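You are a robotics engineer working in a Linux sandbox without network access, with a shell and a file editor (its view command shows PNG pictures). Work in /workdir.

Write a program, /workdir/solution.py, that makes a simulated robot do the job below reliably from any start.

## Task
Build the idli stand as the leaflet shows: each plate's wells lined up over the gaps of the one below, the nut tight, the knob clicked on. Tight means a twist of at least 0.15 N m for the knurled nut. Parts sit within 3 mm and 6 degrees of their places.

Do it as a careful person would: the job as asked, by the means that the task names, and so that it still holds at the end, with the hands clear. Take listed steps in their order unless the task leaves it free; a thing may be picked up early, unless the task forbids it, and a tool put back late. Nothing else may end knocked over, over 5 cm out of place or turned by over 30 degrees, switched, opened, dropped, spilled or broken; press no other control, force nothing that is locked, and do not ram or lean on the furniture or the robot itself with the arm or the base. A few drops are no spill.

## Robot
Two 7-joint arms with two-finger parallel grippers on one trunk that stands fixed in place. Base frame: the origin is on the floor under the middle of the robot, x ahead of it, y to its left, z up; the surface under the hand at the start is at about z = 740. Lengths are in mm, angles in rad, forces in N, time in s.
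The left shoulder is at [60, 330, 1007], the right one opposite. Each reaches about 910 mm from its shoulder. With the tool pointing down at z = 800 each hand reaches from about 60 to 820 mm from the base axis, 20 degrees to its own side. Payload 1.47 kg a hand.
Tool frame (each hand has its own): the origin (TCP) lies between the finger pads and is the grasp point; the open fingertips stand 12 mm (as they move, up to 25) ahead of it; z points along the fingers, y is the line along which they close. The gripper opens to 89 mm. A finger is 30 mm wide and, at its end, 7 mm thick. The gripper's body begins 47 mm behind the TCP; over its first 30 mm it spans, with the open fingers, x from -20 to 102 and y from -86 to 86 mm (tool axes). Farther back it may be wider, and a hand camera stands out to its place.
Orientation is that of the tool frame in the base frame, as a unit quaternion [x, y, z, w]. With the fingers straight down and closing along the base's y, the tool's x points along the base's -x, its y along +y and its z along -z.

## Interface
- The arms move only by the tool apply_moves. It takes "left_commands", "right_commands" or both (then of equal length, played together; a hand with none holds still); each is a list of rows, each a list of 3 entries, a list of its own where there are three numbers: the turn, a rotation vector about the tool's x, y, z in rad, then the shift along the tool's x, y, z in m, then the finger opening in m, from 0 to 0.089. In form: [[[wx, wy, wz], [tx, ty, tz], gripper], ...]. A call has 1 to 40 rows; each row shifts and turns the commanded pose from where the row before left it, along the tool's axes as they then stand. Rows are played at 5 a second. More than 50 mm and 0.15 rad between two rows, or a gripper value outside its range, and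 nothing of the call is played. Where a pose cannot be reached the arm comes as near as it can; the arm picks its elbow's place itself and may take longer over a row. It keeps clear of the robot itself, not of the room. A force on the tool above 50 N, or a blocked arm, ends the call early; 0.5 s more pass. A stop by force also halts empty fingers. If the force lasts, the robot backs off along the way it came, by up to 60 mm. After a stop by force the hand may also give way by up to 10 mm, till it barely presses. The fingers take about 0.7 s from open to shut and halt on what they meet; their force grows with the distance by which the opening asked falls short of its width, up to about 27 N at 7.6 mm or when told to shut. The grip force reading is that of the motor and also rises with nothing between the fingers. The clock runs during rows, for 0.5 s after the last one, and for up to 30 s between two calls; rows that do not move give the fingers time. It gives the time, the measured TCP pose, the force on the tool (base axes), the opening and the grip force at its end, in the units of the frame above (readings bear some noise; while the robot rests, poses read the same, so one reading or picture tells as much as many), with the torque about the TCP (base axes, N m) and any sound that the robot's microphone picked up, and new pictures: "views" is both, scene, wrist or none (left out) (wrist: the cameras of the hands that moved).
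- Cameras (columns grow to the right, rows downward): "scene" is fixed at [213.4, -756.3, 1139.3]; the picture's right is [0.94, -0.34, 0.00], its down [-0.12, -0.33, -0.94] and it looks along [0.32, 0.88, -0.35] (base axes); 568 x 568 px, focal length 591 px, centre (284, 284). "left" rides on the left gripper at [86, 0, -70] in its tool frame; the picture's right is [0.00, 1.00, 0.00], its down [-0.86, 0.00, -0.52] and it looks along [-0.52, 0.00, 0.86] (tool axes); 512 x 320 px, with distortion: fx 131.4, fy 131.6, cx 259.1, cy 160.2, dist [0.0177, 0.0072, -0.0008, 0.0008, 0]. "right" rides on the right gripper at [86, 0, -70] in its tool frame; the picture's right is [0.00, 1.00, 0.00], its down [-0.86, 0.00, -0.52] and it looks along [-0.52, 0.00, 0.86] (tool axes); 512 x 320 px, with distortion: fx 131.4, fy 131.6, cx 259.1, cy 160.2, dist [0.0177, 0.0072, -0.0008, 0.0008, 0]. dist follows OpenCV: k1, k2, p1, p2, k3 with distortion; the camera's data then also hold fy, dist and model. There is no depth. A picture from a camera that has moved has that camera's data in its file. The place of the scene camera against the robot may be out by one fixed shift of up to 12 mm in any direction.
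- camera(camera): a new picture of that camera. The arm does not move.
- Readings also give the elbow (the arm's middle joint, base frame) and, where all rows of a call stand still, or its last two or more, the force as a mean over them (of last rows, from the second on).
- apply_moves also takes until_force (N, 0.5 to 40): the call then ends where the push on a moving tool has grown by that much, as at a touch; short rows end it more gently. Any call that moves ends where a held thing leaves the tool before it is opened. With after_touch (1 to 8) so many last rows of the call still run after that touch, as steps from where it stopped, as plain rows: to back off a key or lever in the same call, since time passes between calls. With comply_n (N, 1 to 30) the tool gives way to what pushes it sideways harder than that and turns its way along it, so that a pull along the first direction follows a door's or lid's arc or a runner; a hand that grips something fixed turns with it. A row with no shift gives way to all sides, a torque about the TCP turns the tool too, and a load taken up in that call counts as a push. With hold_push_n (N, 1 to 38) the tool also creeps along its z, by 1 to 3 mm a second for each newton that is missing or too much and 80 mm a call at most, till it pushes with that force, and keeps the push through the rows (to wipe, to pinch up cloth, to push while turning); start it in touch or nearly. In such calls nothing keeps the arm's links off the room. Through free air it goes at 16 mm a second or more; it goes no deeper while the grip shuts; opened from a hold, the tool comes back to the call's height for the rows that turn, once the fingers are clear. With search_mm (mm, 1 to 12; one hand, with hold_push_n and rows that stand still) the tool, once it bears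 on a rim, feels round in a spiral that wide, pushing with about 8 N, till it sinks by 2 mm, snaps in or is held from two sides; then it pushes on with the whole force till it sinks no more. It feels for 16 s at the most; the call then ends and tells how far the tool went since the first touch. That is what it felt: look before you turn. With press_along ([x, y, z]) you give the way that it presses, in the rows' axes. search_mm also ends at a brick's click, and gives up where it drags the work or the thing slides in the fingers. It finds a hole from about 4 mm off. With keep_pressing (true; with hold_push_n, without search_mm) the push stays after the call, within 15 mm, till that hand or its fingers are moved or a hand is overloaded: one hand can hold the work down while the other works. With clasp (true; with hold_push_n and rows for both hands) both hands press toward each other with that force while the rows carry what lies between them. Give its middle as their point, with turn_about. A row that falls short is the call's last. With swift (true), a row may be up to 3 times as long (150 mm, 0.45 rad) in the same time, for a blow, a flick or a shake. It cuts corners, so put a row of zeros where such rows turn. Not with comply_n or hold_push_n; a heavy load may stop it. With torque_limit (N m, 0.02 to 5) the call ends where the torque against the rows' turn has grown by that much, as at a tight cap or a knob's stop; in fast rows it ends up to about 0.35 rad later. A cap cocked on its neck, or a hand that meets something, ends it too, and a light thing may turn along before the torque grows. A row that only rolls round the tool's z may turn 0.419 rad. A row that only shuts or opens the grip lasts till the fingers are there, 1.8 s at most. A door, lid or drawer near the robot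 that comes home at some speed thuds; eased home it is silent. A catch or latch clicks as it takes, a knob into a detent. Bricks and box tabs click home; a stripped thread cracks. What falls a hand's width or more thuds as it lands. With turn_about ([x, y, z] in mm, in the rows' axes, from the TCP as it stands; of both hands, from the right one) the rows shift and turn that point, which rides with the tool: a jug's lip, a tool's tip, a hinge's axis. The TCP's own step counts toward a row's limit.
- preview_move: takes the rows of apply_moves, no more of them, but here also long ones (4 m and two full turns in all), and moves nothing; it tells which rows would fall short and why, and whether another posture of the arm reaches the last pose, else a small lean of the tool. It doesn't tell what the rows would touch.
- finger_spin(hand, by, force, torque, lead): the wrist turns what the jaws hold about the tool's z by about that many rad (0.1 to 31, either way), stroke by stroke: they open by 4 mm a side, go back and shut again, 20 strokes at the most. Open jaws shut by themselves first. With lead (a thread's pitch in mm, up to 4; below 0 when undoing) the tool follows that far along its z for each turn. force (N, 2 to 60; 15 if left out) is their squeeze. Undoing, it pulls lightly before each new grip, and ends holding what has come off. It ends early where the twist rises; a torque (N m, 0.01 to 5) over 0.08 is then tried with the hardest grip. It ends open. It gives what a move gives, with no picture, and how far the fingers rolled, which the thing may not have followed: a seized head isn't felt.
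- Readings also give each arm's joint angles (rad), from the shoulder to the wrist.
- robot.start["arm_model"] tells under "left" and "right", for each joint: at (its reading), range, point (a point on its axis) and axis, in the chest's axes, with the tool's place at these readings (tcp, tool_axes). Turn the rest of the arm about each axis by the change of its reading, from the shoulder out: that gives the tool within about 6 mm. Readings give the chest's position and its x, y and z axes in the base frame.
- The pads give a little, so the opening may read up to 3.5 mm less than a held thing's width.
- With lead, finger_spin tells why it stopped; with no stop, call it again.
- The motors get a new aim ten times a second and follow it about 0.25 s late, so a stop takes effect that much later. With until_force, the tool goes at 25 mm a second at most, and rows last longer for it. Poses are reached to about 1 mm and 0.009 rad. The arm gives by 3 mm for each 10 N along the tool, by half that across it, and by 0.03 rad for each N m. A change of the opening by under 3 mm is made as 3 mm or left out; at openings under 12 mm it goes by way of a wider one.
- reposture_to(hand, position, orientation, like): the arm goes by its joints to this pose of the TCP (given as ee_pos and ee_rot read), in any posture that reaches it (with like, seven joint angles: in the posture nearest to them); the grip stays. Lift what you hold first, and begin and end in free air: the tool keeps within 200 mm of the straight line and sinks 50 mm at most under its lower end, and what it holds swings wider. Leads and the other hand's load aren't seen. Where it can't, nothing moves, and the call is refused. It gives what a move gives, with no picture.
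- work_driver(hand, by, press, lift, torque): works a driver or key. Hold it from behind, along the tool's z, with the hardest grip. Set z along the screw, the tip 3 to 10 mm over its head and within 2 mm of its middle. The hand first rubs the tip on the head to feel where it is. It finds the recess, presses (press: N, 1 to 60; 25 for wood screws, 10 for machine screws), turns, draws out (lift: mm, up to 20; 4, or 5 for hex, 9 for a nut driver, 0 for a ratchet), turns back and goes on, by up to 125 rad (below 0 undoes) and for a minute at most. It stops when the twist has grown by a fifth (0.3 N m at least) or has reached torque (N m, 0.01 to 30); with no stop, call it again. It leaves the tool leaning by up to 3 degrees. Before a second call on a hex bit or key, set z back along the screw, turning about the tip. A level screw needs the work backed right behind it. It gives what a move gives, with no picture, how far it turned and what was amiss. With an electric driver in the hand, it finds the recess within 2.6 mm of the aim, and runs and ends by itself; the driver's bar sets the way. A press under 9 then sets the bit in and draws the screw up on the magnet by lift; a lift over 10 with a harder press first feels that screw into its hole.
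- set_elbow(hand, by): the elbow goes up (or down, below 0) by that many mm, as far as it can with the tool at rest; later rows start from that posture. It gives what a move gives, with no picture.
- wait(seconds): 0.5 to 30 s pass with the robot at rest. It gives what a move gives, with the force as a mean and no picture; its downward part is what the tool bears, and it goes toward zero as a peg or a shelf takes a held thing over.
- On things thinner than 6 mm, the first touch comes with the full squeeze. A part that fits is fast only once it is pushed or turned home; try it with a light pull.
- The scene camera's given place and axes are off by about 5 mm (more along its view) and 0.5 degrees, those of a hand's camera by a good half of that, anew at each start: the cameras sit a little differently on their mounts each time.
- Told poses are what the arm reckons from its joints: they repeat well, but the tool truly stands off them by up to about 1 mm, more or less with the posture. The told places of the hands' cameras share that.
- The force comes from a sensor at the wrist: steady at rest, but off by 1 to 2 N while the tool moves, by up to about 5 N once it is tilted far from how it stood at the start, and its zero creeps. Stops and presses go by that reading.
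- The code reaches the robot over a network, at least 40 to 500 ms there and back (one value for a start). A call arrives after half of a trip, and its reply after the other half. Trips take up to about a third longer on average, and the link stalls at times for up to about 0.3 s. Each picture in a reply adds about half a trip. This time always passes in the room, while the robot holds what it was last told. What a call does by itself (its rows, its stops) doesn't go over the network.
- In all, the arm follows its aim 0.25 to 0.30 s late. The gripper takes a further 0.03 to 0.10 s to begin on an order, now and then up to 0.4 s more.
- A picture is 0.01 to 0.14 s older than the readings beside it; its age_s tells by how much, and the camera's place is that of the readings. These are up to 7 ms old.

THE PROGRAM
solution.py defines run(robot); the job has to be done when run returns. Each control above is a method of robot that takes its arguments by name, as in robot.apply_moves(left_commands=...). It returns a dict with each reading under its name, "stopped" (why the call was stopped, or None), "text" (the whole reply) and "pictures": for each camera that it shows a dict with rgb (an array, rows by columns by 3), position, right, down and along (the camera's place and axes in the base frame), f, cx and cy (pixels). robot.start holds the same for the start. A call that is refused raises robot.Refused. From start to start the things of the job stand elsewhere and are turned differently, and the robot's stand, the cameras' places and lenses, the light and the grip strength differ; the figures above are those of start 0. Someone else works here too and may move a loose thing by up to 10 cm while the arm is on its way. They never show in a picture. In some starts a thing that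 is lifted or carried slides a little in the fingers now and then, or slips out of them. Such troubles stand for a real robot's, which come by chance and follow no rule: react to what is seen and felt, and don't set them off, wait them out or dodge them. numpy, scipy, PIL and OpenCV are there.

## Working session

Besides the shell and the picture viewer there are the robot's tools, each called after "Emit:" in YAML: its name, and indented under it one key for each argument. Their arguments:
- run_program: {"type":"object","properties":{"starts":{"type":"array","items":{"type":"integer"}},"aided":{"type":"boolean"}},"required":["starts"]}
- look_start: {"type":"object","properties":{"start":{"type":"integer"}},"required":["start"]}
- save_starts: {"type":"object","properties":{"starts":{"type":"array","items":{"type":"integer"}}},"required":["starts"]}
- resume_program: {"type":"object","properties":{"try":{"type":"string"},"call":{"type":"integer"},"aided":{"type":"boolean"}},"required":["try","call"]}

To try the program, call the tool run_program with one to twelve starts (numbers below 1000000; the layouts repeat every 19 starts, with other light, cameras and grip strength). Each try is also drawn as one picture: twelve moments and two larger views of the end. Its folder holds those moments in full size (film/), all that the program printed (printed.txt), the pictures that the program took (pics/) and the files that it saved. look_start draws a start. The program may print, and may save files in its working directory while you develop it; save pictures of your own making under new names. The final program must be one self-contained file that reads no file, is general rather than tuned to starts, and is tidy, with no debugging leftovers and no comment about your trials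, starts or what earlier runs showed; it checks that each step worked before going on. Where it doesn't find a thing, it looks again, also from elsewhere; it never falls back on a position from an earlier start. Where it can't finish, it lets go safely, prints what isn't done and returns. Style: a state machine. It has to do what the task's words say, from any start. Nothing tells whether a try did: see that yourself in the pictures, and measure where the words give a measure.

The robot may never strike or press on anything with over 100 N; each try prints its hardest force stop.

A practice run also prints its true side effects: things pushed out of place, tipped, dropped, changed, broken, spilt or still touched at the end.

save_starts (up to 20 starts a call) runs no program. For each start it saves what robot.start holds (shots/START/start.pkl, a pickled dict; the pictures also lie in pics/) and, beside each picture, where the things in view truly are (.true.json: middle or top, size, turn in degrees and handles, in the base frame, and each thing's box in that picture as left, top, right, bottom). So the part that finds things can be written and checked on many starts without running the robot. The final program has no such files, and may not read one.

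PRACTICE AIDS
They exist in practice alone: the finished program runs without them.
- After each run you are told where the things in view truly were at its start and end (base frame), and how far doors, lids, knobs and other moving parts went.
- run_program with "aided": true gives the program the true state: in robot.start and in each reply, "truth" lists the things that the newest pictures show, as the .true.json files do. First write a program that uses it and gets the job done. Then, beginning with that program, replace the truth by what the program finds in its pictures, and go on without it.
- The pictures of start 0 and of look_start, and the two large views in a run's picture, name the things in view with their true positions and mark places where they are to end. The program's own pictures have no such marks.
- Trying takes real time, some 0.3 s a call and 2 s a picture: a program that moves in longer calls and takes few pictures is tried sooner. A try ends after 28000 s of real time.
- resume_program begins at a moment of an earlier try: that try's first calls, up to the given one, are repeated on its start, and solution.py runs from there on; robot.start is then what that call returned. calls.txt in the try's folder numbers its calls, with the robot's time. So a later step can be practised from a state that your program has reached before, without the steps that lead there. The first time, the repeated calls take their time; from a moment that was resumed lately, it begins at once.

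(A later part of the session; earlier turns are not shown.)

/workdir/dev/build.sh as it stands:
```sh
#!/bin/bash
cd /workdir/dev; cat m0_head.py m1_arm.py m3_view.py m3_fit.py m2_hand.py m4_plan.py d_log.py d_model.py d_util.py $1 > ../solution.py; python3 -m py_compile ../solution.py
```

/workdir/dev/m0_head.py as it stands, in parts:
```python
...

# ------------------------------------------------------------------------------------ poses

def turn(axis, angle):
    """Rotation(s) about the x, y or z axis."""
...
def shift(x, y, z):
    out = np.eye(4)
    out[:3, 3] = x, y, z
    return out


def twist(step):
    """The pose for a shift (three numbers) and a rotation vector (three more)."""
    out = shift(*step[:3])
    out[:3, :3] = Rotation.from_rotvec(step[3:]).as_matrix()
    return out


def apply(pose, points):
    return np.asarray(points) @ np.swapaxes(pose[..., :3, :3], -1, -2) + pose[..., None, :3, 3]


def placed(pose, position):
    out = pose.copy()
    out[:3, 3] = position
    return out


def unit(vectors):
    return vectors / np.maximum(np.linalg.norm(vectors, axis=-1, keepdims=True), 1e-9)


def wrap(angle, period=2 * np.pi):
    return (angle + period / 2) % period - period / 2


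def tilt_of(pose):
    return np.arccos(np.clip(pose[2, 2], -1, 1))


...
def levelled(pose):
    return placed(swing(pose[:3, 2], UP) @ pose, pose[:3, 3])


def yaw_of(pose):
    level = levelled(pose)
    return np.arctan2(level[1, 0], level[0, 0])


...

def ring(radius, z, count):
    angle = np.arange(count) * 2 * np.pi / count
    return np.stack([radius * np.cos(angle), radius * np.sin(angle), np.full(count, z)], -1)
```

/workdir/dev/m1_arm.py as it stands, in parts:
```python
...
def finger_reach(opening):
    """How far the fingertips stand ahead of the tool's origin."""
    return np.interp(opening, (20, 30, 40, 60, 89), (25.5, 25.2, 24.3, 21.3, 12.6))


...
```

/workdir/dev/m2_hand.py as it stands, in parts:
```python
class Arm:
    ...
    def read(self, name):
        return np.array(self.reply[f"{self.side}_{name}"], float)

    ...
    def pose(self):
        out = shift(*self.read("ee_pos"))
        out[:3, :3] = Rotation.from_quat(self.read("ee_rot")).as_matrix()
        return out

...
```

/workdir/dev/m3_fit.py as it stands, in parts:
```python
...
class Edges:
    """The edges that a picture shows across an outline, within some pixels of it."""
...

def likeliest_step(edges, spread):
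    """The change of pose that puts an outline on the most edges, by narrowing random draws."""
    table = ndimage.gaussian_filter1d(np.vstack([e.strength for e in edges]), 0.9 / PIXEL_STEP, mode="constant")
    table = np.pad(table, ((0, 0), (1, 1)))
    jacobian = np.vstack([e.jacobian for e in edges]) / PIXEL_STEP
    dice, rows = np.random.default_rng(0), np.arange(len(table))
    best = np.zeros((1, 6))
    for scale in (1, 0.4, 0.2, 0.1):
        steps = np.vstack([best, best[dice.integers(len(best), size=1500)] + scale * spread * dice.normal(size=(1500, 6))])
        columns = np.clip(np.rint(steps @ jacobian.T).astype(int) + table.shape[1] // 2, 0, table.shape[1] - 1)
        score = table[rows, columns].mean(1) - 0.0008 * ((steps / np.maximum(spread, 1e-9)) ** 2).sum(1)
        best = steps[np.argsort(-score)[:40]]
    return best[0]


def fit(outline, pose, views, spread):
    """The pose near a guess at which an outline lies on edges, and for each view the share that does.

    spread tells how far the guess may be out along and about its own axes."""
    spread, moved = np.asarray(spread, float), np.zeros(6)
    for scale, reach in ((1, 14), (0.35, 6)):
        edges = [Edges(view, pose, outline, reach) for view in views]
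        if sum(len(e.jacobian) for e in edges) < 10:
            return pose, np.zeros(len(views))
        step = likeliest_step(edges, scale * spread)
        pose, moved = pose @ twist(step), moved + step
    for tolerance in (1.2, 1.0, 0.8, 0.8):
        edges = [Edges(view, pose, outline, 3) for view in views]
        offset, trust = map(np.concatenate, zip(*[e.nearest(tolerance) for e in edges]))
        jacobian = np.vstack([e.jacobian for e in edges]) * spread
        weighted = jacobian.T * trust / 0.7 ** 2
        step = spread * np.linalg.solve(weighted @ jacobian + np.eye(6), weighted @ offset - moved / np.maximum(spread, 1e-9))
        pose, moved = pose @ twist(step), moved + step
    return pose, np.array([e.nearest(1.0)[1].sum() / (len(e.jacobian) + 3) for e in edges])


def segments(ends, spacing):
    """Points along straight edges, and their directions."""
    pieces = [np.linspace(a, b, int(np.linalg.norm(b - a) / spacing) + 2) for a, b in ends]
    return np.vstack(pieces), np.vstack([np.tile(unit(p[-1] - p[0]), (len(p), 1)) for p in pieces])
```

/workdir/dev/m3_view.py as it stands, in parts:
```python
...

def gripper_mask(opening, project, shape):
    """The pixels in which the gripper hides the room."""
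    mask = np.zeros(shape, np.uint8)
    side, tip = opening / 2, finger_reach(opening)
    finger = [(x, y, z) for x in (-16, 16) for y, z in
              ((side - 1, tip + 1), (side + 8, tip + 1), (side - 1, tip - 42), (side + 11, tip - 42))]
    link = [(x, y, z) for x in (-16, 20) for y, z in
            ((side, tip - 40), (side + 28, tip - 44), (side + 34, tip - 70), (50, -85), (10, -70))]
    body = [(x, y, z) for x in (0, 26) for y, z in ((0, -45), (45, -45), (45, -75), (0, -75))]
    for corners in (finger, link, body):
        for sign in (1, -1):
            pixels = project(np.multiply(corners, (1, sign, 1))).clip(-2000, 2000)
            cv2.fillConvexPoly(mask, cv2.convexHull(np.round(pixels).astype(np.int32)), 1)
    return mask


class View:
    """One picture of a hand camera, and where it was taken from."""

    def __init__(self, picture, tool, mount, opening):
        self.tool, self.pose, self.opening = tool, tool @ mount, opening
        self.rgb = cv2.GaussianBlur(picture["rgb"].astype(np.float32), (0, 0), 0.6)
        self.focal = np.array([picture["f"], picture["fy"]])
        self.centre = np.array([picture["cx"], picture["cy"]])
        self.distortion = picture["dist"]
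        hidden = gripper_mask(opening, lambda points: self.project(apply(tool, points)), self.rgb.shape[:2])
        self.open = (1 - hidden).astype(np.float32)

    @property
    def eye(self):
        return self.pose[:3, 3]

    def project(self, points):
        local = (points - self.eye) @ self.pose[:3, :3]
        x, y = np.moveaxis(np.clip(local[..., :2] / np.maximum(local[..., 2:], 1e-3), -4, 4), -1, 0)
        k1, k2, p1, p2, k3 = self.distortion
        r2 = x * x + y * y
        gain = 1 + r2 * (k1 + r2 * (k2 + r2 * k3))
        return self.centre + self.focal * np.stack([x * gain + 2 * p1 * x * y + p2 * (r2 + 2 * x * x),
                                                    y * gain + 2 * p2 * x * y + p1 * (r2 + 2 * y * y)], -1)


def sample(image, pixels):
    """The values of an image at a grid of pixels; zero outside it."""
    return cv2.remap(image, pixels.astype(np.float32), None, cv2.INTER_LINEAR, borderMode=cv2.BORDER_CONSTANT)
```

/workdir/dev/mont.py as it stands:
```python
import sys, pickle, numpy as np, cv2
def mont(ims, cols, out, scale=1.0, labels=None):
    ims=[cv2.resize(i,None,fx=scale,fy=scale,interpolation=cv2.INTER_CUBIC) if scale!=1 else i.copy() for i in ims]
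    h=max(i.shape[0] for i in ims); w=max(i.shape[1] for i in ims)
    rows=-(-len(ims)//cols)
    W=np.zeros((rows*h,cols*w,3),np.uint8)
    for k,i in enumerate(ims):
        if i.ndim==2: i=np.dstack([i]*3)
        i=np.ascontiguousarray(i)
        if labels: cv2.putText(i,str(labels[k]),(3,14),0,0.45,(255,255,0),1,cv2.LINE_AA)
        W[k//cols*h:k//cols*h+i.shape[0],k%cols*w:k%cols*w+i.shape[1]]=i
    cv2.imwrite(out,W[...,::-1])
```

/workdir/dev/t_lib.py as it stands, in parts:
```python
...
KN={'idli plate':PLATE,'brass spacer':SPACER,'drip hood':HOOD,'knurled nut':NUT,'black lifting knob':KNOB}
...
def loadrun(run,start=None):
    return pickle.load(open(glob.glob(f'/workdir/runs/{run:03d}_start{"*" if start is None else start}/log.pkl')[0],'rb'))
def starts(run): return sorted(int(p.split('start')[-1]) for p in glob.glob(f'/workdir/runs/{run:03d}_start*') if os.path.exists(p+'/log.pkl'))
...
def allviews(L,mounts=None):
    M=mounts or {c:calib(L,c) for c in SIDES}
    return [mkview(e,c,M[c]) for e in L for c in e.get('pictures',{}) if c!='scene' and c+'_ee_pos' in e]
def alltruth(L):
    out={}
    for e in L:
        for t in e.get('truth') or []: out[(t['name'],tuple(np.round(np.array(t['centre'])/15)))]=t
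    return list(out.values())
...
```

```bash
cd /workdir/dev; cat > m0_head.py.new <<'E'
"""Builds the idli stand: five plates and spacers in turn, the hood, the nut and the knob.

The hand cameras survey the table, then measure each part and the rod from close by.  A part
is taken with the fingers leaning, so that the rod passes the palm as the part goes down it.

Lengths are in mm and angles in rad.  A pose is a 4 x 4 matrix in the base frame.  The frame
of a part has its z along the bore and its origin at the lower mouth of the bore.
"""
from dataclasses import dataclass, field
from enum import Enum, auto
from functools import cached_property

import cv2
import numpy as np
from scipy import ndimage
from scipy.spatial.transform import Rotation

DEG = np.pi / 180
UP = np.array([0.0, 0.0, 1.0])
SIDES = {"left": 1, "right": -1}

TABLE_Z = 740.0
BOARD_Z = TABLE_Z + 9
BOSS_Z = TABLE_Z + 26
ROD_TOP = TABLE_Z + 184
ROD_RADIUS = 3.9
FOOT_RADIUS = 58.0
LEAFLET_WIDTH, LEAFLET_HEIGHT, LEAFLET_LEAN = 420.0, 265.0, 33 * DEG


class Trouble(Exception):
    """A step did not work."""
E
python3 - <<'E'
s=open('m0_head.py').read(); n=open('m0_head.py.new').read()
open('m0_head.py','w').write(n+s[s.index('\n\n# ------------------------------------------------------------------------------------ poses'):])
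E
rm m0_head.py.new
cat > m3_shape.py <<'E'


# ------------------------------------------------------------------------------------- parts

@dataclass(frozen=True)
class Shape:
    """A solid round the z axis, as far as it makes edges in a picture."""
    cylinders: tuple = ()       # (radius, bottom, top)
    circles: tuple = ()         # (distance from the axis, direction, z, radius) of holes and wells
    beads: tuple = ()           # (radius, z, half the thickness) of rolled rims

    def __add__(self, other):
        return Shape(self.cylinders + other.cylinders, self.circles + other.circles, self.beads + other.beads)

    def raised(self, height):
        return Shape(tuple((radius, bottom + height, top + height) for radius, bottom, top in self.cylinders),
                     tuple((far, way, z + height, radius) for far, way, z, radius in self.circles),
                     tuple((radius, z + height, half) for radius, z, half in self.beads))

    def hides(self, points, eye):
        rays = eye - points
        nearest = -(points[:, :2] * rays[:, :2]).sum(1) / np.maximum((rays[:, :2] ** 2).sum(1), 1e-9)
        hidden = np.zeros(len(points), bool)
        for radius, bottom, top in self.cylinders:
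            faces = np.array([[bottom + 0.1], [top - 0.1]])
            enter, leave = np.sort(np.clip((faces - points[:, 2]) / (rays[:, 2] + 1e-9), 0, 1), 0)
            passing = points + np.clip(nearest, enter, leave)[:, None] * rays
            hidden |= (leave > enter) & (np.hypot(passing[:, 0], passing[:, 1]) < radius - 0.05)
        return hidden

    def __call__(self, eye):
        """Points of the edges that an eye sees, and their directions."""
        spacing = max(np.linalg.norm(eye) / 100, 1.0)

        def circle(radius, z):
            points = ring(radius, z, int(np.clip(5 * radius / spacing, 8, 120)))
            return points, unit(np.cross(UP, points))

        pieces = []
        for radius, bottom, top in self.cylinders:
            pieces += [circle(radius, z) for z in ((top,) if top - bottom < 1 else (bottom, top))]
            if top - bottom > 4:
                spread = np.arccos(radius / max(np.hypot(*eye[:2]), radius))
                sides = turn("z", np.arctan2(eye[1], eye[0]) + np.array([spread, -spread]))
                pieces.append(segments(apply(sides, [(radius, 0, bottom + 1.5), (radius, 0, top - 1.5)]), spacing))
        for distance, direction, z, radius in self.circles:
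            points, tangents = circle(radius, z)
            pieces.append((points + distance * heading(direction), tangents))
        for radius, z, half in self.beads:
            points, tangents = circle(radius, z)
            pieces.append((points + half * np.sign(eye[2] - z) * unit(np.cross(tangents, eye - points)), tangents))
        points, tangents = map(np.vstack, zip(*pieces))
        seen = ~self.hides(points, eye)
        return points[seen], tangents[seen]


@dataclass(frozen=True)
class Kind:
    """The measures of one sort of part."""
    name: str
    radius: float       # of its widest outline
    width: float        # where the fingers take it
    length: float       # of the bore
    hang: float         # how far it reaches below the bore
    grip_z: float       # where the fingertips end
    shape: Shape


WELL_PITCH = 120 * DEG
WELLS = Shape(circles=tuple((40.3, k * WELL_PITCH, 1.25, 25.5) for k in range(3)))
STEAM_HOLES = Shape(circles=tuple((far, (k + 0.5) * WELL_PITCH + aside * DEG, 1.25, 2.4) for k in range(3)
                                  for far, aside in ((41.8, 0), (55.3, 8.3), (55.3, -8.3))))
PLAIN_PLATE = Shape(((10.1, 1.25, 11.0),), ((0, 0, 11.0, 4.4),), ((69.8, 0.9, 1.0),))
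FOOT = Shape(((FOOT_RADIUS, TABLE_Z + 3.5, TABLE_Z + 4), (10.0, BOSS_Z - 10, BOSS_Z)))

PLATE = Kind("plate", 71.0, 20.0, 11.0, 9.0, 3.0, PLAIN_PLATE + WELLS + STEAM_HOLES)
HOOD = Kind("hood", 71.0, 20.0, 11.0, 9.0, 4.0, Shape(((70.6, -8.5, -8.0), (10.2, 2.0, 10.7)), ((0, 0, 10.7, 4.2),)))
SPACER = Kind("spacer", 10.0, 20.0, 13.0, 0.0, 2.0, Shape(((9.85, 0.2, 12.8),), ((0, 0, 12.8, 4.4), (0, 0, 0.2, 4.4))))
NUT = Kind("nut", 14.0, 28.0, 12.0, 0.0, 2.5, Shape(((13.8, 0.3, 11.7),), ((0, 0, 11.7, 3.9), (0, 0, 0.3, 3.9))))
KNOB = Kind("knob", 17.0, 34.0, 31.0, 0.0, 15.0, Shape(((9.3, 0.0, 17.0), (16.5, 17.0, 28.5))))
STEPS = (PLATE, SPACER) * 5 + (HOOD, NUT, KNOB)
THREAD_START_Z = ROD_TOP - 20           # where the nut rests before it is turned
KNOB_REST_Z = ROD_TOP - 10.6            # where the knob rests before it is pressed


@dataclass(eq=False)
class Part:
    kind: Kind
    pose: np.ndarray
    measured: bool = False                          # from close by
    blocked: list = field(default_factory=list)     # facings in which taking it failed

    @property
    def middle(self):
        return apply(self.pose, [[0, 0, self.kind.length / 2]])[0]

    @property
    def lowest(self):
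        rims = [ring(40, -self.kind.hang, 16)] if self.kind.hang else [
            ring(radius, z, 16) for radius, *ends in self.kind.shape.cylinders for z in ends]
        return apply(self.pose, np.vstack(rims))[:, 2].min()

    def pillars(self):
        """Upright cylinders (x, y, radius, top) that hold the part."""
        kind, (x, y, z), slope = self.kind, self.middle, np.sin(tilt_of(self.pose))
        if kind.hang:
            return [(x, y, kind.radius + 1, z + kind.radius * slope), (x, y, 12, z + kind.length / 2 + 2)]
        return [(x, y, kind.radius + 1 + 2 * slope, z + kind.length / 2 + 1 + 5 * slope)]
E
python3 - <<'E'
s=open('m0_head.py').read()
s=s.replace('''def wrap(angle''','''def heading(angle):
    return np.array([np.cos(angle), np.sin(angle), 0.0])


def bearing(vector):
    return np.arctan2(vector[1], vector[0])


def wrap(angle''')
s=s.replace('''def unit(vectors)''','''def moved(pose, offset):
    return placed(pose, pose[:3, 3] + offset)


def unit(vectors)''')
s=s.replace('''    level = levelled(pose)
    return np.arctan2(level[1, 0], level[0, 0])''','''    return bearing(levelled(pose)[:3, 0])''')
s=s.replace('''def ring(''','''def facing_of(tool):
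    return bearing(tool[:3, 1]) - np.pi / 2


def ring(''')
open('m0_head.py','w').write(s)
s=open('m3_view.py').read()
a=s.index('def gripper_mask'); b=s.index('class View')
s=s[:a]+'''def gripper_solids(opening):
    """The corners of convex pieces that hold the gripper."""
    side, tip = opening / 2, finger_reach(opening)
    finger = [(x, y, z) for x in (-16, 16) for y, z in
              ((side - 1, tip + 1), (side + 8, tip + 1), (side - 1, tip - 42), (side + 11, tip - 42))]
    link = [(x, y, z) for x in (-16, 20) for y, z in
            ((side, tip - 40), (side + 28, tip - 44), (side + 34, tip - 70), (50, -85), (10, -70))]
    body = [(x, y, z) for x in (0, 26) for y, z in ((0, -45), (45, -45), (45, -75), (0, -75))]
    return [np.multiply(corners, (1, sign, 1)) for corners in (finger, link, body) for sign in (1, -1)]


'''+s[b:]
s=s.replace('''        hidden = gripper_mask(opening, lambda points: self.project(apply(tool, points)), self.rgb.shape[:2])
        self.open = (1 - hidden).astype(np.float32)
''','''        self.open = np.ones(self.rgb.shape[:2], np.float32)
        for corners in gripper_solids(opening):
            self.hide(apply(tool, corners))
''')
s=s.replace('''                                                    y * gain + 2 * p2 * x * y + p1 * (r2 + 2 * y * y)], -1)
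''','''                                                    y * gain + 2 * p2 * x * y + p1 * (r2 + 2 * y * y)], -1)

    def hide(self, corners):
        """Marks the pixels that a convex solid covers as of no use."""
        ahead = corners[(corners - self.eye) @ self.pose[:3, 2] > 1]
        if len(ahead) > 2:
            pixels = np.round(self.project(ahead).clip(-2000, 2000)).astype(np.int32)
            cv2.fillConvexPoly(self.open, cv2.convexHull(pixels), 0)
''')
s=s.replace("self.tool, self.pose, self.opening = tool, tool @ mount, opening","self.tool, self.pose = tool, tool @ mount")
open('m3_view.py','w').write(s)
s=open('m3_fit.py').read()
s=s.replace('''def likeliest_step''','''def support(outline, pose, views, tolerance=1.0):
    """For each view, the share of an outline that lies on edges."""
    edges = [Edges(view, pose, outline, 3) for view in views]
    return np.array([e.nearest(tolerance)[1].sum() / (len(e.jacobian) + 3) for e in edges])


def likeliest_step''')
s=s.replace("    return pose, np.array([e.nearest(1.0)[1].sum() / (len(e.jacobian) + 3) for e in edges])","    return pose, support(outline, pose, views)")
s=s.replace("spread, moved = np","spread, total = np").replace("pose, moved = pose @ twist(step), moved + step","pose, total = pose @ twist(step), total + step").replace("- moved / np","- total / np")
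open('m3_fit.py','w').write(s)
E
cat > m3_find.py <<'E'


# ---------------------------------------------------------------------------- finding things

CELL = 2.5
MAP_X, MAP_Y = np.arange(200, 1000, CELL), np.arange(-520, 760, CELL)


class Ground:
    """Maps of what lies at one height, fused from pictures taken from above.

    Colours are judged against the table's own green, which takes out each camera's cast."""

    def __init__(self, views, z):
        self.points = np.stack(np.meshgrid(MAP_X, MAP_Y, [z], indexing="ij"), -1)[:, :, 0]
        total, weights = 0.0, 1e-6
        for view in views:
            pixels = view.project(self.points)
            seen = sample(view.open, pixels) > 0.99
            if seen.sum() < 1000:
                continue
            red, green, blue = np.moveaxis(np.log(sample(view.rgb, pixels) + 12), -1, 0)
            tints = np.stack([red - green, blue - green, (red + green + blue) / 3], -1)
            shown = tints[seen]
            table = np.median(shown[shown[:, 0] <= np.percentile(shown[:, 0], 20)], 0)
            red, blue, light = np.moveaxis(tints - table, -1, 0)
            grey = 0.6 * red + 0.8 * blue
            layers = np.clip([(grey - 0.03) / 0.07 * (red < 0.4), (-grey - 0.1) / 0.15, (-light - 0.3) / 0.4,
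                              (0.12 - np.hypot(red, blue)) / 0.05, (red - 0.38) / 0.1 * (grey > 0)], 0, 1)
            weight = seen * (300 / np.linalg.norm(self.points - view.eye, axis=-1)) ** 6
            total, weights = total + weight * layers, weights + weight
        self.seen = (weights > 1e-3).astype(np.float32)
        self.steel, self.brass, self.dark, self.table, self.cloth = (total / weights).astype(np.float32)

    def mean(self, layer, inner, outer):
        """A layer's mean over a ring round each cell."""
        cells = np.arange(-int(outer / CELL), int(outer / CELL) + 1)
        distance = CELL * np.hypot(cells[:, None], cells)
        kernel = ((distance >= inner) & (distance <= outer)).astype(np.float32)
        return (cv2.filter2D(layer * self.seen, -1, kernel)
                / np.maximum(cv2.filter2D(self.seen, -1, kernel), 0.6 * kernel.sum()))

    def blobs(self, score, least, apart):
        """The places where a score peaks, the best first."""
        score, found = cv2.GaussianBlur(score, (0, 0), 0.8), []
        while score.max() > least:
            found.append(self.points[np.unravel_index(score.argmax(), score.shape)])
            score[np.linalg.norm(self.points - found[-1], axis=-1) < apart] = 0
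        return found

    def discs(self, radius):
        return self.blobs(self.mean(self.steel, radius - 10, radius) - self.mean(self.steel, radius, radius + 10)
                          - (1 - self.mean(self.steel, 0, radius - 10)), 0.4, radius)

    def at(self, layer, points):
        cells = (np.asarray(points)[..., :2] - [MAP_X[0], MAP_Y[0]]) / CELL
        return ndimage.map_coordinates(layer, np.moveaxis(cells, -1, 0), order=1, mode="nearest")


def find_leaflet(views):
    """The frame at the middle of the leaflet's lower edge, x to its back; None if not seen."""
    ground, best = Ground(views, TABLE_Z + 3), (0.7, None)
    along = np.arange(-LEAFLET_WIDTH / 2, LEAFLET_WIDTH / 2, 2 * CELL)
    for yaw in np.arange(-20, 21) * DEG:
        kernel = np.zeros((101, 191), np.float32)
        for back, sign in ((6, 1), (12, 1), (-6, -1), (-12, -1)):
            cells = np.rint((back * heading(yaw) + along[:, None] * heading(yaw + np.pi / 2)) / CELL).astype(int)
            kernel[cells[:, 0] + 50, cells[:, 1] + 95] += sign / (2 * len(along))
        score = cv2.filter2D(ground.steel, -1, kernel, borderType=cv2.BORDER_CONSTANT)
        if score.max() > best[0]:
            best = score.max(), shift(*ground.points[np.unravel_index(score.argmax(), score.shape)]) @ turn("z", yaw)
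    return best[1]


def near_views(views, point):
    """The three views that show a point best."""
    def worth(view):
        pixels = view.project(point + ring(25, 0, 8))
        return sample(view.open, pixels[None]).mean() / np.linalg.norm(view.eye - point) ** 2
    return sorted(views, key=worth)[-3:]


def best_yaw(pose, views, height=0.0):
    """A plate's frame, turned so that its wells lie on the most edges."""
    outline = (WELLS + STEAM_HOLES).raised(height)
    return max(pose @ turn("z", np.arange(0, WELL_PITCH, 4 * DEG)),
               key=lambda turned: support(outline, turned, views, 1.5).mean())


def measure_disc(place, views):
    """The plate or the hood at a place."""
    views = near_views(views, place)
    rim, _ = fit(PLAIN_PLATE, shift(*place), views, [3, 3, 5, 0.07, 0.07, 0])
    plate, _ = fit(PLATE.shape, best_yaw(rim, views), views, [2, 2, 3, 0.04, 0.04, 0.04])
    if support(WELLS, plate, views).max() > 0.45:
        return Part(PLATE, plate)
    return Part(HOOD, fit(HOOD.shape, shift(*place), views, [3, 3, 5, 0.05, 0.05, 0])[0])


def find_parts(views):
    """The loose parts in pictures from above, and the map of the ground they lie on."""
    ground = Ground(views, BOARD_Z + 8)
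    parts = [measure_disc(place, views) for place in ground.discs(PLATE.radius)]
    spacers = ground.mean(ground.brass, 0, 8) - ground.mean(ground.brass, 15, 22)
    parts += [Part(SPACER, shift(*place[:2], BOARD_Z + 2)) for place in ground.blobs(spacers, 0.15, 18)]
    small = ground.mean(ground.steel, 0, 12) - ground.mean(np.maximum(ground.steel, 2 * ground.cloth), 21, 28)
    dark = ground.mean(ground.dark, 0, 12)
    places = sorted(ground.blobs(small, 0.35, 28), key=lambda place: ground.at(dark, [place])[0])
    for place in places:
        knob = place is places[-1] and ground.at(dark, [place])[0] > 0.3
        parts.append(Part(KNOB if knob else NUT, shift(*place[:2], BOARD_Z - 2)))
    return parts, ground
E
sed -i "s/SIDES}/SIDES}/" t_lib.py
cat > t_find.py <<'E'
exec(open('t_lib.py').read())
run=int(sys.argv[1])
for s in starts(run):
    L=loadrun(run,s); V=[v for v in allviews(L) if v.e['tag'] in('start','survey')][:8]; T=alltruth(L); t0=time.time()
    lf=find_leaflet(V); foot=np.array([t for t in T if 'foot' in t['name']][0]['centre'])
    F=Ground(V,TABLE_Z+4).discs(FOOT_RADIUS)
    print(s,'leaf',lf[:2,3]-foot[:2],'%.0f'%(yaw_of(lf)/DEG),'foot',[f[:2]-foot[:2] for f in F])
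    for v in V:
        v.hide(apply(lf,[(b*np.tan(LEAFLET_LEAN)-6,a,b) for b in np.linspace(-3,LEAFLET_HEIGHT,8) for a in np.linspace(-220,220,8)]))
        v.hide(np.vstack([ring(64,z,24) for z in (740,750)])+foot*[1,1,0]); v.hide(np.vstack([ring(8,z,8) for z in np.linspace(750,930,6)])+foot*[1,1,0])
    P,g=find_parts(V); out=''
    for t in T:
        if t['name'] not in KN: continue
        k=KN[t['name']]; c=np.array(t['centre']); near=[p for p in P if p.kind is k and np.linalg.norm(p.middle[:2]-c[:2])<15]
        if not near: out+=f' MISSING {k.name}{c}'; continue
        p=near[0]; P.remove(p); d=apply(p.pose,[[0,0,(k.length-k.hang)/2]])[0]-c
        out+=f' {k.name[0]}{np.hypot(*d[:2]):.0f}'
        if k.hang: out+=f'/{d[2]:.0f}/{tilt_of(p.pose)/DEG-t["tilt"]:.0f}'
        if k is PLATE: out+=f'/{wrap(yaw_of(p.pose)/DEG-t["yaw"]+30,120):.0f}'
    print('   ',out,'EXTRA' if P else '',[(p.kind.name,p.middle[:2]) for p in P],'%.0fs'%(time.time()-t0))
E
python3 t_find.py 15
```

```text
22 leaf [-430.5 -374. ] 0 foot [array([-5.5, -1.5])]
     p2/-5/2/-0 s3 p2/-2/1/-0 s3 p3/-1/4/-1 s4 p1/-4/0/-0 s14 p1/-4/1/0 s3 h2/-1/1 n1 k9 EXTRA [('nut', array([815. , 227.5])), ('nut', array([ 805., -165.])), ('nut', array([ 647.5, -250. ])), ('nut', array([ 745. , -207.5])), ('nut', array([ 727.5, -250. ])), ('nut', array([567.5, 467.5])), ('nut', array([687.5, 382.5])), ('nut', array([ 727.5, -170. ])), ('nut', array([ 632.5, -222.5])), ('nut', array([ 562.5, -355. ])), ('nut', array([ 642.5, -175. ])), ('nut', array([ 510., -180.])), ('nut', array([ 602.5, -125. ])), ('nut', array([ 592.5, -157.5])), ('nut', array([522.5, -65. ])), ('nut', array([ 480., -135.])), ('nut', array([ 602.5, -290. ])), ('nut', array([ 592.5, -262.5])), ('nut', array([592.5, 275. ])), ('nut', array([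 567.5, -240. ])), ('nut', array([ 480., -310.])), ('nut', array([567.5, -67.5])), ('nut', array([ 497.5, -337.5])), ('nut', array([ 597.5, -320. ])), ('nut', array([632.5, 322.5])), ('nut', array([727.5, 375. ])), ('nut', array([750., 355.])), ('nut', array([695. , 262.5])), ('nut', array([660. , 372.5])), ('nut', array([497.5, 450. ])), ('nut', array([605. , 242.5])), ('nut', array([642.5, 287.5])), ('nut', array([ 537.5, -187.5])), ('nut', array([ 572.5, -177.5])), ('nut', array([590., 450.])), ('nut', array([595., -95.]))] 3s
24 leaf [179.5 -11. ] -6 foot [array([-0.5, -1. ])]
     p1/-3/-0/-0 s2 p1/-4/2/-0 s3 p0/-1/-0/-1 s1 p1/-3/4/-0 s0 p1/-2/1/0 s4 h1/-0/0 n0 MISSING knob[ 545. -280.  764.] EXTRA [('nut', array([ 640., -120.])), ('nut', array([ 670., -120.])), ('nut', array([767.5, -80. ])), ('nut', array([322.5, -10. ])), ('nut', array([657.5, 455. ])), ('nut', array([327.5, 590. ])), ('nut', array([287.5, -42.5])), ('nut', array([577.5, 495. ])), ('nut', array([612.5, 382.5])), ('nut', array([562.5, 395. ])), ('nut', array([792.5, 275. ])), ('nut', array([ 760., -130.])), ('nut', array([352.5, 485. ])), ('nut', array([410. , 567.5])), ('nut', array([305. , 517.5])), ('nut', array([ 547.5, -282.5])), ('nut', array([712.5, 282.5])), ('nut', array([212.5, -55. ])), ('knob', array([ 917.5, -520. ]))] 3s
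25 leaf [173.   41.5] 0 foot [array([-2., -1.])]
     p2/-2/1/-0 s3 p1/-3/2/-0 s1 p2/-3/1/-0 s2 p1/-3/2/-0 s1 p1/-1/3/0 s0 h1/-1/0 n8 k2 EXTRA [('nut', array([752.5, -22.5])), ('nut', array([877.5, -17.5])), ('nut', array([782.5, -20. ])), ('nut', array([880.,  30.])), ('nut', array([ 495., -205.])), ('nut', array([487.5, -52.5])), ('nut', array([412.5,  40. ])), ('nut', array([400. , 622.5])), ('nut', array([605., 485.])), ('nut', array([390. ,  22.5])), ('nut', array([475. ,  32.5])), ('nut', array([497.5,  -7.5])), ('nut', array([642.5, 470. ])), ('nut', array([577.5, 365. ])), ('nut', array([622.5, -65. ])), ('nut', array([407.5, 502.5])), ('nut', array([462.5, 562.5]))] 3s
27 leaf [163.5  53.5] 3 foot [array([-1.5, -1.5])]
     p1/-3/1/0 s3 p0/-2/2/0 s0 p0/-2/4/-0 s0 p0/-2/2/-0 s0 p1/-2/2/-0 s1 h1/-0/0 n2 k3 EXTRA [('nut', array([815. , -42.5])), ('nut', array([935., -30.])), ('nut', array([845. , -37.5])), ('nut', array([932.5,   7.5])), ('nut', array([ 582.5, -165. ])), ('nut', array([ 555. , -247.5])), ('nut', array([547.5, -97.5])), ('nut', array([ 547.5, -210. ])), ('nut', array([ 597.5, -195. ])), ('nut', array([875., -35.])), ('nut', array([555., -65.])), ('nut', array([ 590., -125.])), ('nut', array([ 525. , -187.5])), ('nut', array([ 517.5, -300. ])), ('nut', array([ 455., -120.])), ('nut', array([537.5, -25. ])), ('nut', array([432.5, 540. ])), ('nut', array([ 432.5, -257.5])), ('nut', array([635., 435.])), ('nut', array([ 545., -275.])), ('nut', array([545., 325.])), ('nut', array([472.5, -10. ])), ('nut', array([482.5, 432.5])), ('nut', array([437.5, -42.5])), ('nut', array([510. ,  -7.5])), ('nut', array([427.5, 420. ])), ('nut', array([495. , 517.5])), ('nut', array([635., 315.])), ('nut', array([ 522.5, -122.5])), ('nut', array([462.5, 540. ])), ('nut',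 array([665. , 317.5])), ('nut', array([690. , 422.5])), ('nut', array([602.5, 330. ]))] 3s
28 leaf [215.  14.] 3 foot [array([ 0., -1.])]
     p0/-2/3/-0 s8 p0/-1/3/-0 s1 p1/-4/1/-0 s0 p1/-1/2/0 s1 p1/-1/2/0 s2 h1/1/0 n6 MISSING knob[ 600. -335.  764.] EXTRA [('nut', array([ 962.5, -450. ])), ('nut', array([ 922.5, -520. ])), ('nut', array([ 830. , -112.5])), ('nut', array([ 477.5, -210. ])), ('nut', array([ 495. , -247.5])), ('nut', array([ 410., -345.])), ('nut', array([ 802.5, -120. ])), ('nut', array([ 325., -305.])), ('nut', array([425. , 467.5])), ('nut', array([410., -55.])), ('nut', array([332.5, 420. ])), ('nut', array([370., 470.])), ('nut', array([372.5, -55. ])), ('nut', array([342.5, 447.5])), ('nut', array([ 330., -125.])), ('nut', array([605., 350.])), ('nut', array([342.5, -77.5])), ('nut', array([585. , 377.5])), ('nut', array([ 580., -165.])), ('nut', array([437.5, -72.5])), ('nut', array([340. , 377.5])), ('nut', array([ 422.5, -167.5])), ('nut', array([ 760. , -122.5])), ('nut', array([ 605., -340.])), ('nut', array([ 722.5, -127.5])), ('knob', array([262.5, -95. ]))] 3s
29 leaf [-461.   467.5] 0 foot [array([-3.5, -2.5])]
     p1/-2/3/0 s1 p1/-1/1/0 s0 p2/-3/2/-1 s1 p0/-2/2/-0 s0 p1/-3/1/-0 s0 h1/-1/0 n7 k13 EXTRA [('nut', array([ 807.5, -255. ])), ('nut', array([807.5, 140. ])), ('nut', array([ 630. , -247.5])), ('nut', array([ 567.5, -400. ])), ('nut', array([ 605. , -352.5])), ('nut', array([ 605. , -167.5])), ('nut', array([ 602.5, -322.5])), ('nut', array([ 642.5, -217.5])), ('nut', array([ 652.5, -300. ])), ('nut', array([ 635. , -277.5])), ('nut', array([ 597.5, -200. ])), ('nut', array([ 565. , -282.5])), ('nut', array([475., 430.])), ('nut', array([ 592.5, -130. ])), ('nut', array([ 527.5, -107.5])), ('nut', array([512.5, 435. ])), ('nut',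 array([597.5, 222.5])), ('nut', array([717.5, 332.5])), ('nut', array([ 567.5, -110. ])), ('nut', array([ 575. , -222.5])), ('nut', array([685., 335.])), ('nut', array([745. , 317.5])), ('nut', array([472.5, 315. ])), ('nut', array([605., 195.])), ('nut', array([672.5, 217.5])), ('nut', array([702.5, 215. ])), ('nut', array([645. , 237.5]))] 3s
30 leaf [195.  -23.5] 1 foot [array([-2.5, -1. ])]
     p1/-4/1/0 s1 p2/-4/2/0 s2 p2/-3/1/-0 s2 p1/-3/0/-0 s15 p2/-4/3/-0 s13 h3/-1/1 n2 k5 EXTRA [('nut', array([ 910. , -122.5])), ('nut', array([ 620. , -157.5])), ('nut', array([700., 435.])), ('nut', array([ 587.5, -257.5])), ('nut', array([ 557.5, -190. ])), ('nut', array([ 635. , -207.5])), ('nut', array([ 585., -220.])), ('nut', array([597.5, -72.5])), ('nut', array([ 587.5, -105. ])), ('nut', array([572.5, 517.5])), ('nut', array([562.5, -15. ])), ('nut', array([965. , 282.5])), ('nut', array([757.5, 395. ])), ('nut', array([742.5, 420. ])), ('nut', array([587.5, -37.5])), ('nut', array([ 517.5, -132.5])), ('nut', array([700., 315.])), ('nut', array([637.5, 357.5])), ('nut', array([ 562.5, -295. ])), ('nut', array([662.5, 425. ])), ('nut', array([ 562.5, -127.5])), ('nut', array([595., 430.])), ('nut', array([652.5, 332.5])), ('nut', array([602.5, 477.5])), ('nut', array([485. , 472.5]))] 3s
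31 leaf [150. -79.] 5 foot [array([-2.5,  1. ])]
     p0/-2/0/0 s0 p1/-3/1/-0 s2 p0/-4/1/0 s0 p1/-3/2/0 s0 p1/-2/2/0 s2 h1/-0/0 n0 MISSING knob[ 595. -280.  764.] EXTRA [('nut', array([ 417.5, -300. ])), ('nut', array([ 485. , -162.5])), ('nut', array([ 997.5, -395. ])), ('nut', array([ 500., -195.])), ('nut', array([ 377.5, -302.5])), ('nut', array([ 497.5, -117.5])), ('nut', array([ 435., -115.])), ('nut', array([ 457.5, -247.5])), ('nut', array([455. , -72.5])), ('nut', array([ 450. , -212.5])), ('nut', array([372.5, -10. ])), ('nut', array([ 335., -260.])), ('nut', array([407.5,  -7.5])), ('nut', array([402.5, 232.5])), ('nut', array([532.5, 315. ])), ('nut', array([412.5, 520. ])), ('nut', array([435. , -22.5])), ('nut', array([ 885. , -387.5])), ('nut', array([565. , 317.5])), ('nut', array([340., -40.])), ('nut', array([ 585., -115.])), ('nut', array([582.5, 427.5])), ('nut', array([ 407.5, -130. ])), ('nut', array([340., 490.])), ('nut', array([377.5, 400. ])), ('nut', array([350. , 417.5])), ('nut', array([332.5, 460. ])), ('nut', array([367.5, 517.5])), ('nut', array([502.5, 330. ])), ('nut', array([ 600. , -282.5])), ('nut', array([682.5, 245. ])), ('knob', array([262.5, -82.5]))] 4s
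33 leaf [164.5  42.5] -1 foot [array([-3.,  0.])]
     p2/-1/-1/-0 s4 p1/-4/2/-0 s2 p1/-2/1/-0 s0 p1/-3/0/-0 s0 p1/-3/2/-0 s0 h2/-2/1 n3 k3 EXTRA [('nut', array([845. ,  -2.5])), ('nut', array([965.,   0.])), ('nut', array([967.5,  52.5])), ('nut', array([875.,   0.])), ('nut', array([ 617.5, -115. ])), ('nut', array([ 497.5, -137.5])), ('nut', array([625., -75.])), ('nut', array([ 582.5, -162.5])), ('nut', array([ 635. , -147.5])), ('nut', array([580. , -47.5])), ('nut', array([ 562.5, -140. ])), ('nut', array([587.5, -15. ])), ('nut', array([ 590. , -202.5])), ('nut', array([510., -80.])), ('nut', array([ 470. , -212.5])), ('nut', array([ 535., -130.])), ('nut', array([572.5,  22.5])), ('nut', array([697.5, 482.5])), ('nut', array([547.5,  40. ])), ('nut', array([717.5, -67.5])), ('nut', array([ 567.5, -240. ])), ('nut', array([710. , 367.5])), ('nut', array([600. , 362.5])), ('nut', array([460., 620.])), ('nut', array([675. , 367.5])), ('nut', array([552.5, -75. ])), ('nut', array([652.5, 465. ])), ('nut', array([540., 600.])), ('nut', array([635. , 422.5])), ('nut', array([547.5, 277.5])), ('nut', array([647.5, 385. ])), ('nut', array([527.5, 527.5])), ('nut', array([470., 515.]))] 3s
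35 leaf [-320.5 -421. ] 0 foot [array([-0.5, -1. ])]
     p2/-2/3/0 s8 p2/-2/-0/-0 s3 p3/-3/-0/-1 s3 p0/-3/1/-0 s0 p1/-2/1/0 s2 h1/-1/1 n5 MISSING knob[ 595. -280.  764.] EXTRA [('nut', array([657.5, 307.5])), ('nut', array([670., -90.])), ('nut', array([950. , -72.5])), ('nut', array([ 332.5, -215. ])), ('nut', array([ 365., -125.])), ('nut', array([ 367.5, -192.5])), ('nut', array([ 350. , -307.5])), ('nut', array([ 492.5, -127.5])), ('nut', array([ 525. , -102.5])), ('nut', array([455., -70.])), ('nut', array([ 487.5, -165. ])), ('nut', array([ 445. , -102.5])), ('nut', array([ 442.5, -255. ])), ('nut', array([ 582.5, -115. ])), ('nut', array([ 500. , -192.5])), ('nut', array([ 525., -210.])), ('nut', array([335., -85.])), ('nut', array([380., -10.])), ('nut', array([ 390., -315.])), ('nut', array([ 430., -215.])), ('nut', array([412.5, -10. ])), ('nut', array([650. , 477.5])), ('nut', array([ 330. , -287.5])), ('nut', array([405., 485.])), ('nut', array([ 397.5, -192.5])), ('nut', array([387.5, 362.5])), ('nut', array([367.5, 485. ])), ('nut', array([440., -30.])), ('nut', array([335., 390.])), ('nut', array([ 320., -260.])), ('nut', array([332.5, 455. ])), ('nut', array([325. , 427.5])), ('nut', array([ 417.5, -302.5])), ('nut', array([ 422.5, -122.5])), ('nut', array([662.5, 372.5])), ('nut', array([ 395., -130.])), ('nut', array([347.5, -30. ])), ('nut', array([435. , 462.5])), ('nut', array([422.5, 375. ])), ('nut', array([590. , 382.5])), ('nut', array([ 267.5, -195. ])), ('nut', array([ 600., -285.])), ('knob', array([267.5, -95. ]))] 3s
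36 leaf [164.5   5.5] -3 foot [array([-0.5, -2. ])]
     p0/-3/1/0 s5 p1/-3/2/0 s0 p1/-5/1/0 s0 p2/-4/3/-0 s0 p2/-2/3/0 s2 h2/-0/0 n7 MISSING knob[ 545. -280.  764.] EXTRA [('nut', array([632.5, -92.5])), ('nut', array([755., -95.])), ('nut', array([760., -35.])), ('nut', array([662.5, -92.5])), ('nut', array([ 875., -360.])), ('nut', array([322.5, -10. ])), ('nut', array([560., 470.])), ('nut', array([367.5, -12.5])), ('nut', array([320., 520.])), ('nut', array([372.5, 517.5])), ('nut', array([282.5, 470. ])), ('nut', array([390., -30.])), ('nut', array([287.5, -40. ])), ('nut', array([775. , 302.5])), ('nut', array([297.5, 502.5])), ('nut', array([532.5, 482.5])), ('nut', array([482.5, 472.5])), ('nut', array([290. , 432.5])), ('nut', array([ 890., -520.])), ('nut', array([705. , 312.5])), ('nut', array([ 547.5, -285. ])), ('nut', array([200., -95.])), ('knob', array([ 200. , -142.5]))] 3s
37 leaf [-286.5 -314. ] 0 foot [array([-1.5, -1.5])]
     p1/-2/2/1 s2 p1/-3/2/-0 s0 p1/-5/1/-0 s1 p0/-2/1/0 s0 p1/-3/0/-0 s2 h1/-0/0 n0 MISSING knob[ 595. -380.  764.] EXTRA [('nut', array([ 652.5, -182.5])), ('nut', array([667.5, 212.5])), ('nut', array([ 502.5, -297.5])), ('nut', array([ 335., -320.])), ('nut', array([ 335. , -187.5])), ('nut', array([ 535. , -312.5])), ('nut', array([ 585. , -212.5])), ('nut', array([370., 475.])), ('nut', array([ 335. , -362.5])), ('nut', array([580., 330.])), ('nut', array([325., 365.])), ('nut', array([327.5, 480. ])), ('nut', array([ 887.5, -495. ])), ('nut', array([385., 380.])), ('nut', array([ 600. , -387.5])), ('nut', array([265. , -97.5])), ('knob', array([200., -80.]))] 3s
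```

```bash
cd /workdir/dev; python3 - <<'E'
s=open('m3_find.py').read()
s=s.replace(", borderType=cv2.BORDER_CONSTANT)",", borderType=cv2.BORDER_REPLICATE)")
a=s.index("    small = ground.mean"); b=s.index("    return parts, ground")
s=s[:a]+'''    steel = ground.steel * np.all([np.linalg.norm((ground.points - part.middle)[..., :2], axis=-1) > part.kind.radius + 4
                                   for part in parts], 0)
    clutter = np.maximum.reduce([steel, 2 * ground.cloth, 1 - ground.seen])
    places = ground.blobs(ground.mean(steel, 0, 12) - 2.5 * ground.mean(clutter, 24, 32), 0.3, 32)
    for place in places:
        dark = ground.at(ground.dark, place + ring(7, 0, 12)).mean()
        parts.append(Part(KNOB if dark > 0.4 else NUT, shift(*place[:2], BOARD_Z - 2)))
        parts[-1].dbg = round(dark, 2), round(float(ground.at(ground.mean(steel, 0, 12) - 2.5 * ground.mean(clutter, 24, 32), [place])[0]), 2)
'''+s[b:]
s=s.replace("[3, 3, 5, 0.07, 0.07, 0]","[3, 3, 2, 0.07, 0.07, 0]").replace("[2, 2, 3, 0.04, 0.04, 0.04]","[2, 2, 1, 0.03, 0.03, 0.04]").replace("[3, 3, 5, 0.05, 0.05, 0]","[3, 3, 2, 0.05, 0.05, 0]")
open('m3_find.py','w').write(s)
s=open('t_find.py').read()
s=s.replace("[(p.kind.name,p.middle[:2]) for p in P]","[(p.kind.name,p.middle[:2].tolist(),getattr(p,'dbg',0)) for p in P[:3]] or ''").replace("        if k.hang:","        if hasattr(p,'dbg'): out+='[%.2f %.2f]'%p.dbg\n        if k.hang:")
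s=s.replace("print(s,'leaf',lf[:2,3]-foot[:2],'%.0f'%(yaw_of(lf)/DEG),'foot',[f[:2]-foot[:2] for f in F])","print(s,'L',(lf[:2,3]-foot[:2]).round(),'%.0f'%(yaw_of(lf)/DEG),'F',*[f[:2]-foot[:2] for f in F],end='')")
open('t_find.py','w').write(s)
E
python3 t_find.py 15
```

```text
22 L [174. -32.] -1 F [-5.5 -1.5]     p2/-5/3/-0 s3 p2/-2/1/-0 s3 p3/-1/4/-1 s4 p1/-5/0/-0 s14 p1/-4/1/0 s3 h2/-1/1 n1[0.06 0.93] k8[0.52 0.82]   3s
24 L [180. -11.] -6 F [-0.5 -1. ]     p1/-3/-0/-0 s2 p1/-4/2/-0 s3 p1/-0/0/-1 s1 p1/-3/4/-0 s0 p1/-2/1/0 s4 h1/-0/0 n0[0.00 0.98] MISSING knob[ 545. -280.  764.] EXTRA [('nut', [547.5, -282.5], (np.float32(0.3), 0.85)), ('nut', [637.5, -120.0], (np.float32(0.0), 0.4))] 3s
25 L [173.  42.] 0 F [-2. -1.]     p2/-1/2/-0 s3 p1/-3/2/-0 s1 p2/-3/1/-0 s2 p1/-3/2/-0 s1 p1/-1/3/0 s0 h1/-1/0 n8[0.05 0.77] k2[0.78 0.95]   3s
27 L [164.  54.] 3 F [-1.5 -1.5]     p1/-3/1/0 s3 p1/-4/1/-0 s0 p0/-2/4/-0 s0 p0/-2/2/-0 s0 p1/-3/2/-0 s1 h1/-0/0 n2[0.04 0.90] k3[0.48 0.95]   3s
28 L [215.  14.] 3 F [ 0. -1.]     p0/-2/3/-0 s8 p0/-1/3/-0 s1 p1/-4/1/-0 s0 p1/-1/2/0 s1 p1/-1/2/0 s2 h1/1/0 n6[0.01 0.75] MISSING knob[ 600. -335.  764.] EXTRA [('nut', [605.0, -340.0], (np.float32(0.32), 0.94)), ('nut', [962.5, -450.0], (np.float32(0.0), 0.59)), ('nut', [925.0, -520.0], (np.float32(0.0), 0.5))] 3s
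29 L [146. -62.] -1 F [-3.5 -2.5]     p1/-2/3/0 s1 p1/-1/1/0 s0 p2/-3/2/-1 s1 p0/-2/2/0 s0 p1/-3/1/-0 s0 h1/-1/0 n7[0.00 0.72] k13[0.51 0.93]   3s
30 L [195. -24.] 1 F [-2.5 -1. ]     p1/-4/3/0 s1 p2/-3/2/0 s2 p1/-3/1/-0 s2 p1/-3/1/-0 s15 p2/-4/3/-0 s13 h3/-1/1 n2[0.04 0.92] k5[0.69 0.91] EXTRA [('nut', [907.5, -122.5], (np.float32(0.0), 0.41))] 3s
31 L [150. -79.] 5 F [-2.5  1. ]     p0/-2/0/0 s0 p1/-3/1/-0 s2 p0/-3/1/0 s0 p1/-3/2/0 s0 p1/-2/2/0 s2 h1/-0/0 n0[0.01 0.98] k6[0.53 0.94] EXTRA [('nut', [997.5, -395.0], (np.float32(0.0), 0.4)), ('nut', [885.0, -387.5], (np.float32(0.03), 0.36))] 3s
33 L [164.  42.] -1 F [-3.  0.]     p2/-1/-0/-0 s4 p1/-4/2/-0 s2 p1/-2/1/-0 s0 p1/-3/0/-0 s0 p1/-3/2/-0 s0 h2/-2/1 n3[0.06 0.90] k3[0.56 0.95]   3s
35 L [134.   4.] 2 F [-0.5 -1. ]     p2/-2/3/0 s8 p2/-2/-0/-0 s3 p3/-1/1/-1 s3 p1/-3/2/-0 s0 p1/-2/1/0 s2 h1/-1/1 n5[0.01 0.78] k7[0.66 0.94]   3s
36 L [164.   6.] -3 F [-0.5 -2. ]     p0/-3/1/0 s5 p1/-3/3/0 s0 p1/-5/1/0 s0 p2/-4/3/-0 s0 p2/-2/3/0 s2 h2/-0/0 n7[0.00 0.86] k4[0.48 0.83]   3s
37 L [164.  14.] -2 F [-1.5 -1.5]     p1/-2/2/1 s2 p1/-3/2/-0 s0 p1/-5/1/-0 s1 p1/-3/3/-0 s0 p1/-1/1/0 s2 h1/-0/0 n0[0.00 0.98] MISSING knob[ 595. -380.  764.] EXTRA [('nut', [600.0, -387.5], (np.float32(0.3), 0.88))] 3s
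```

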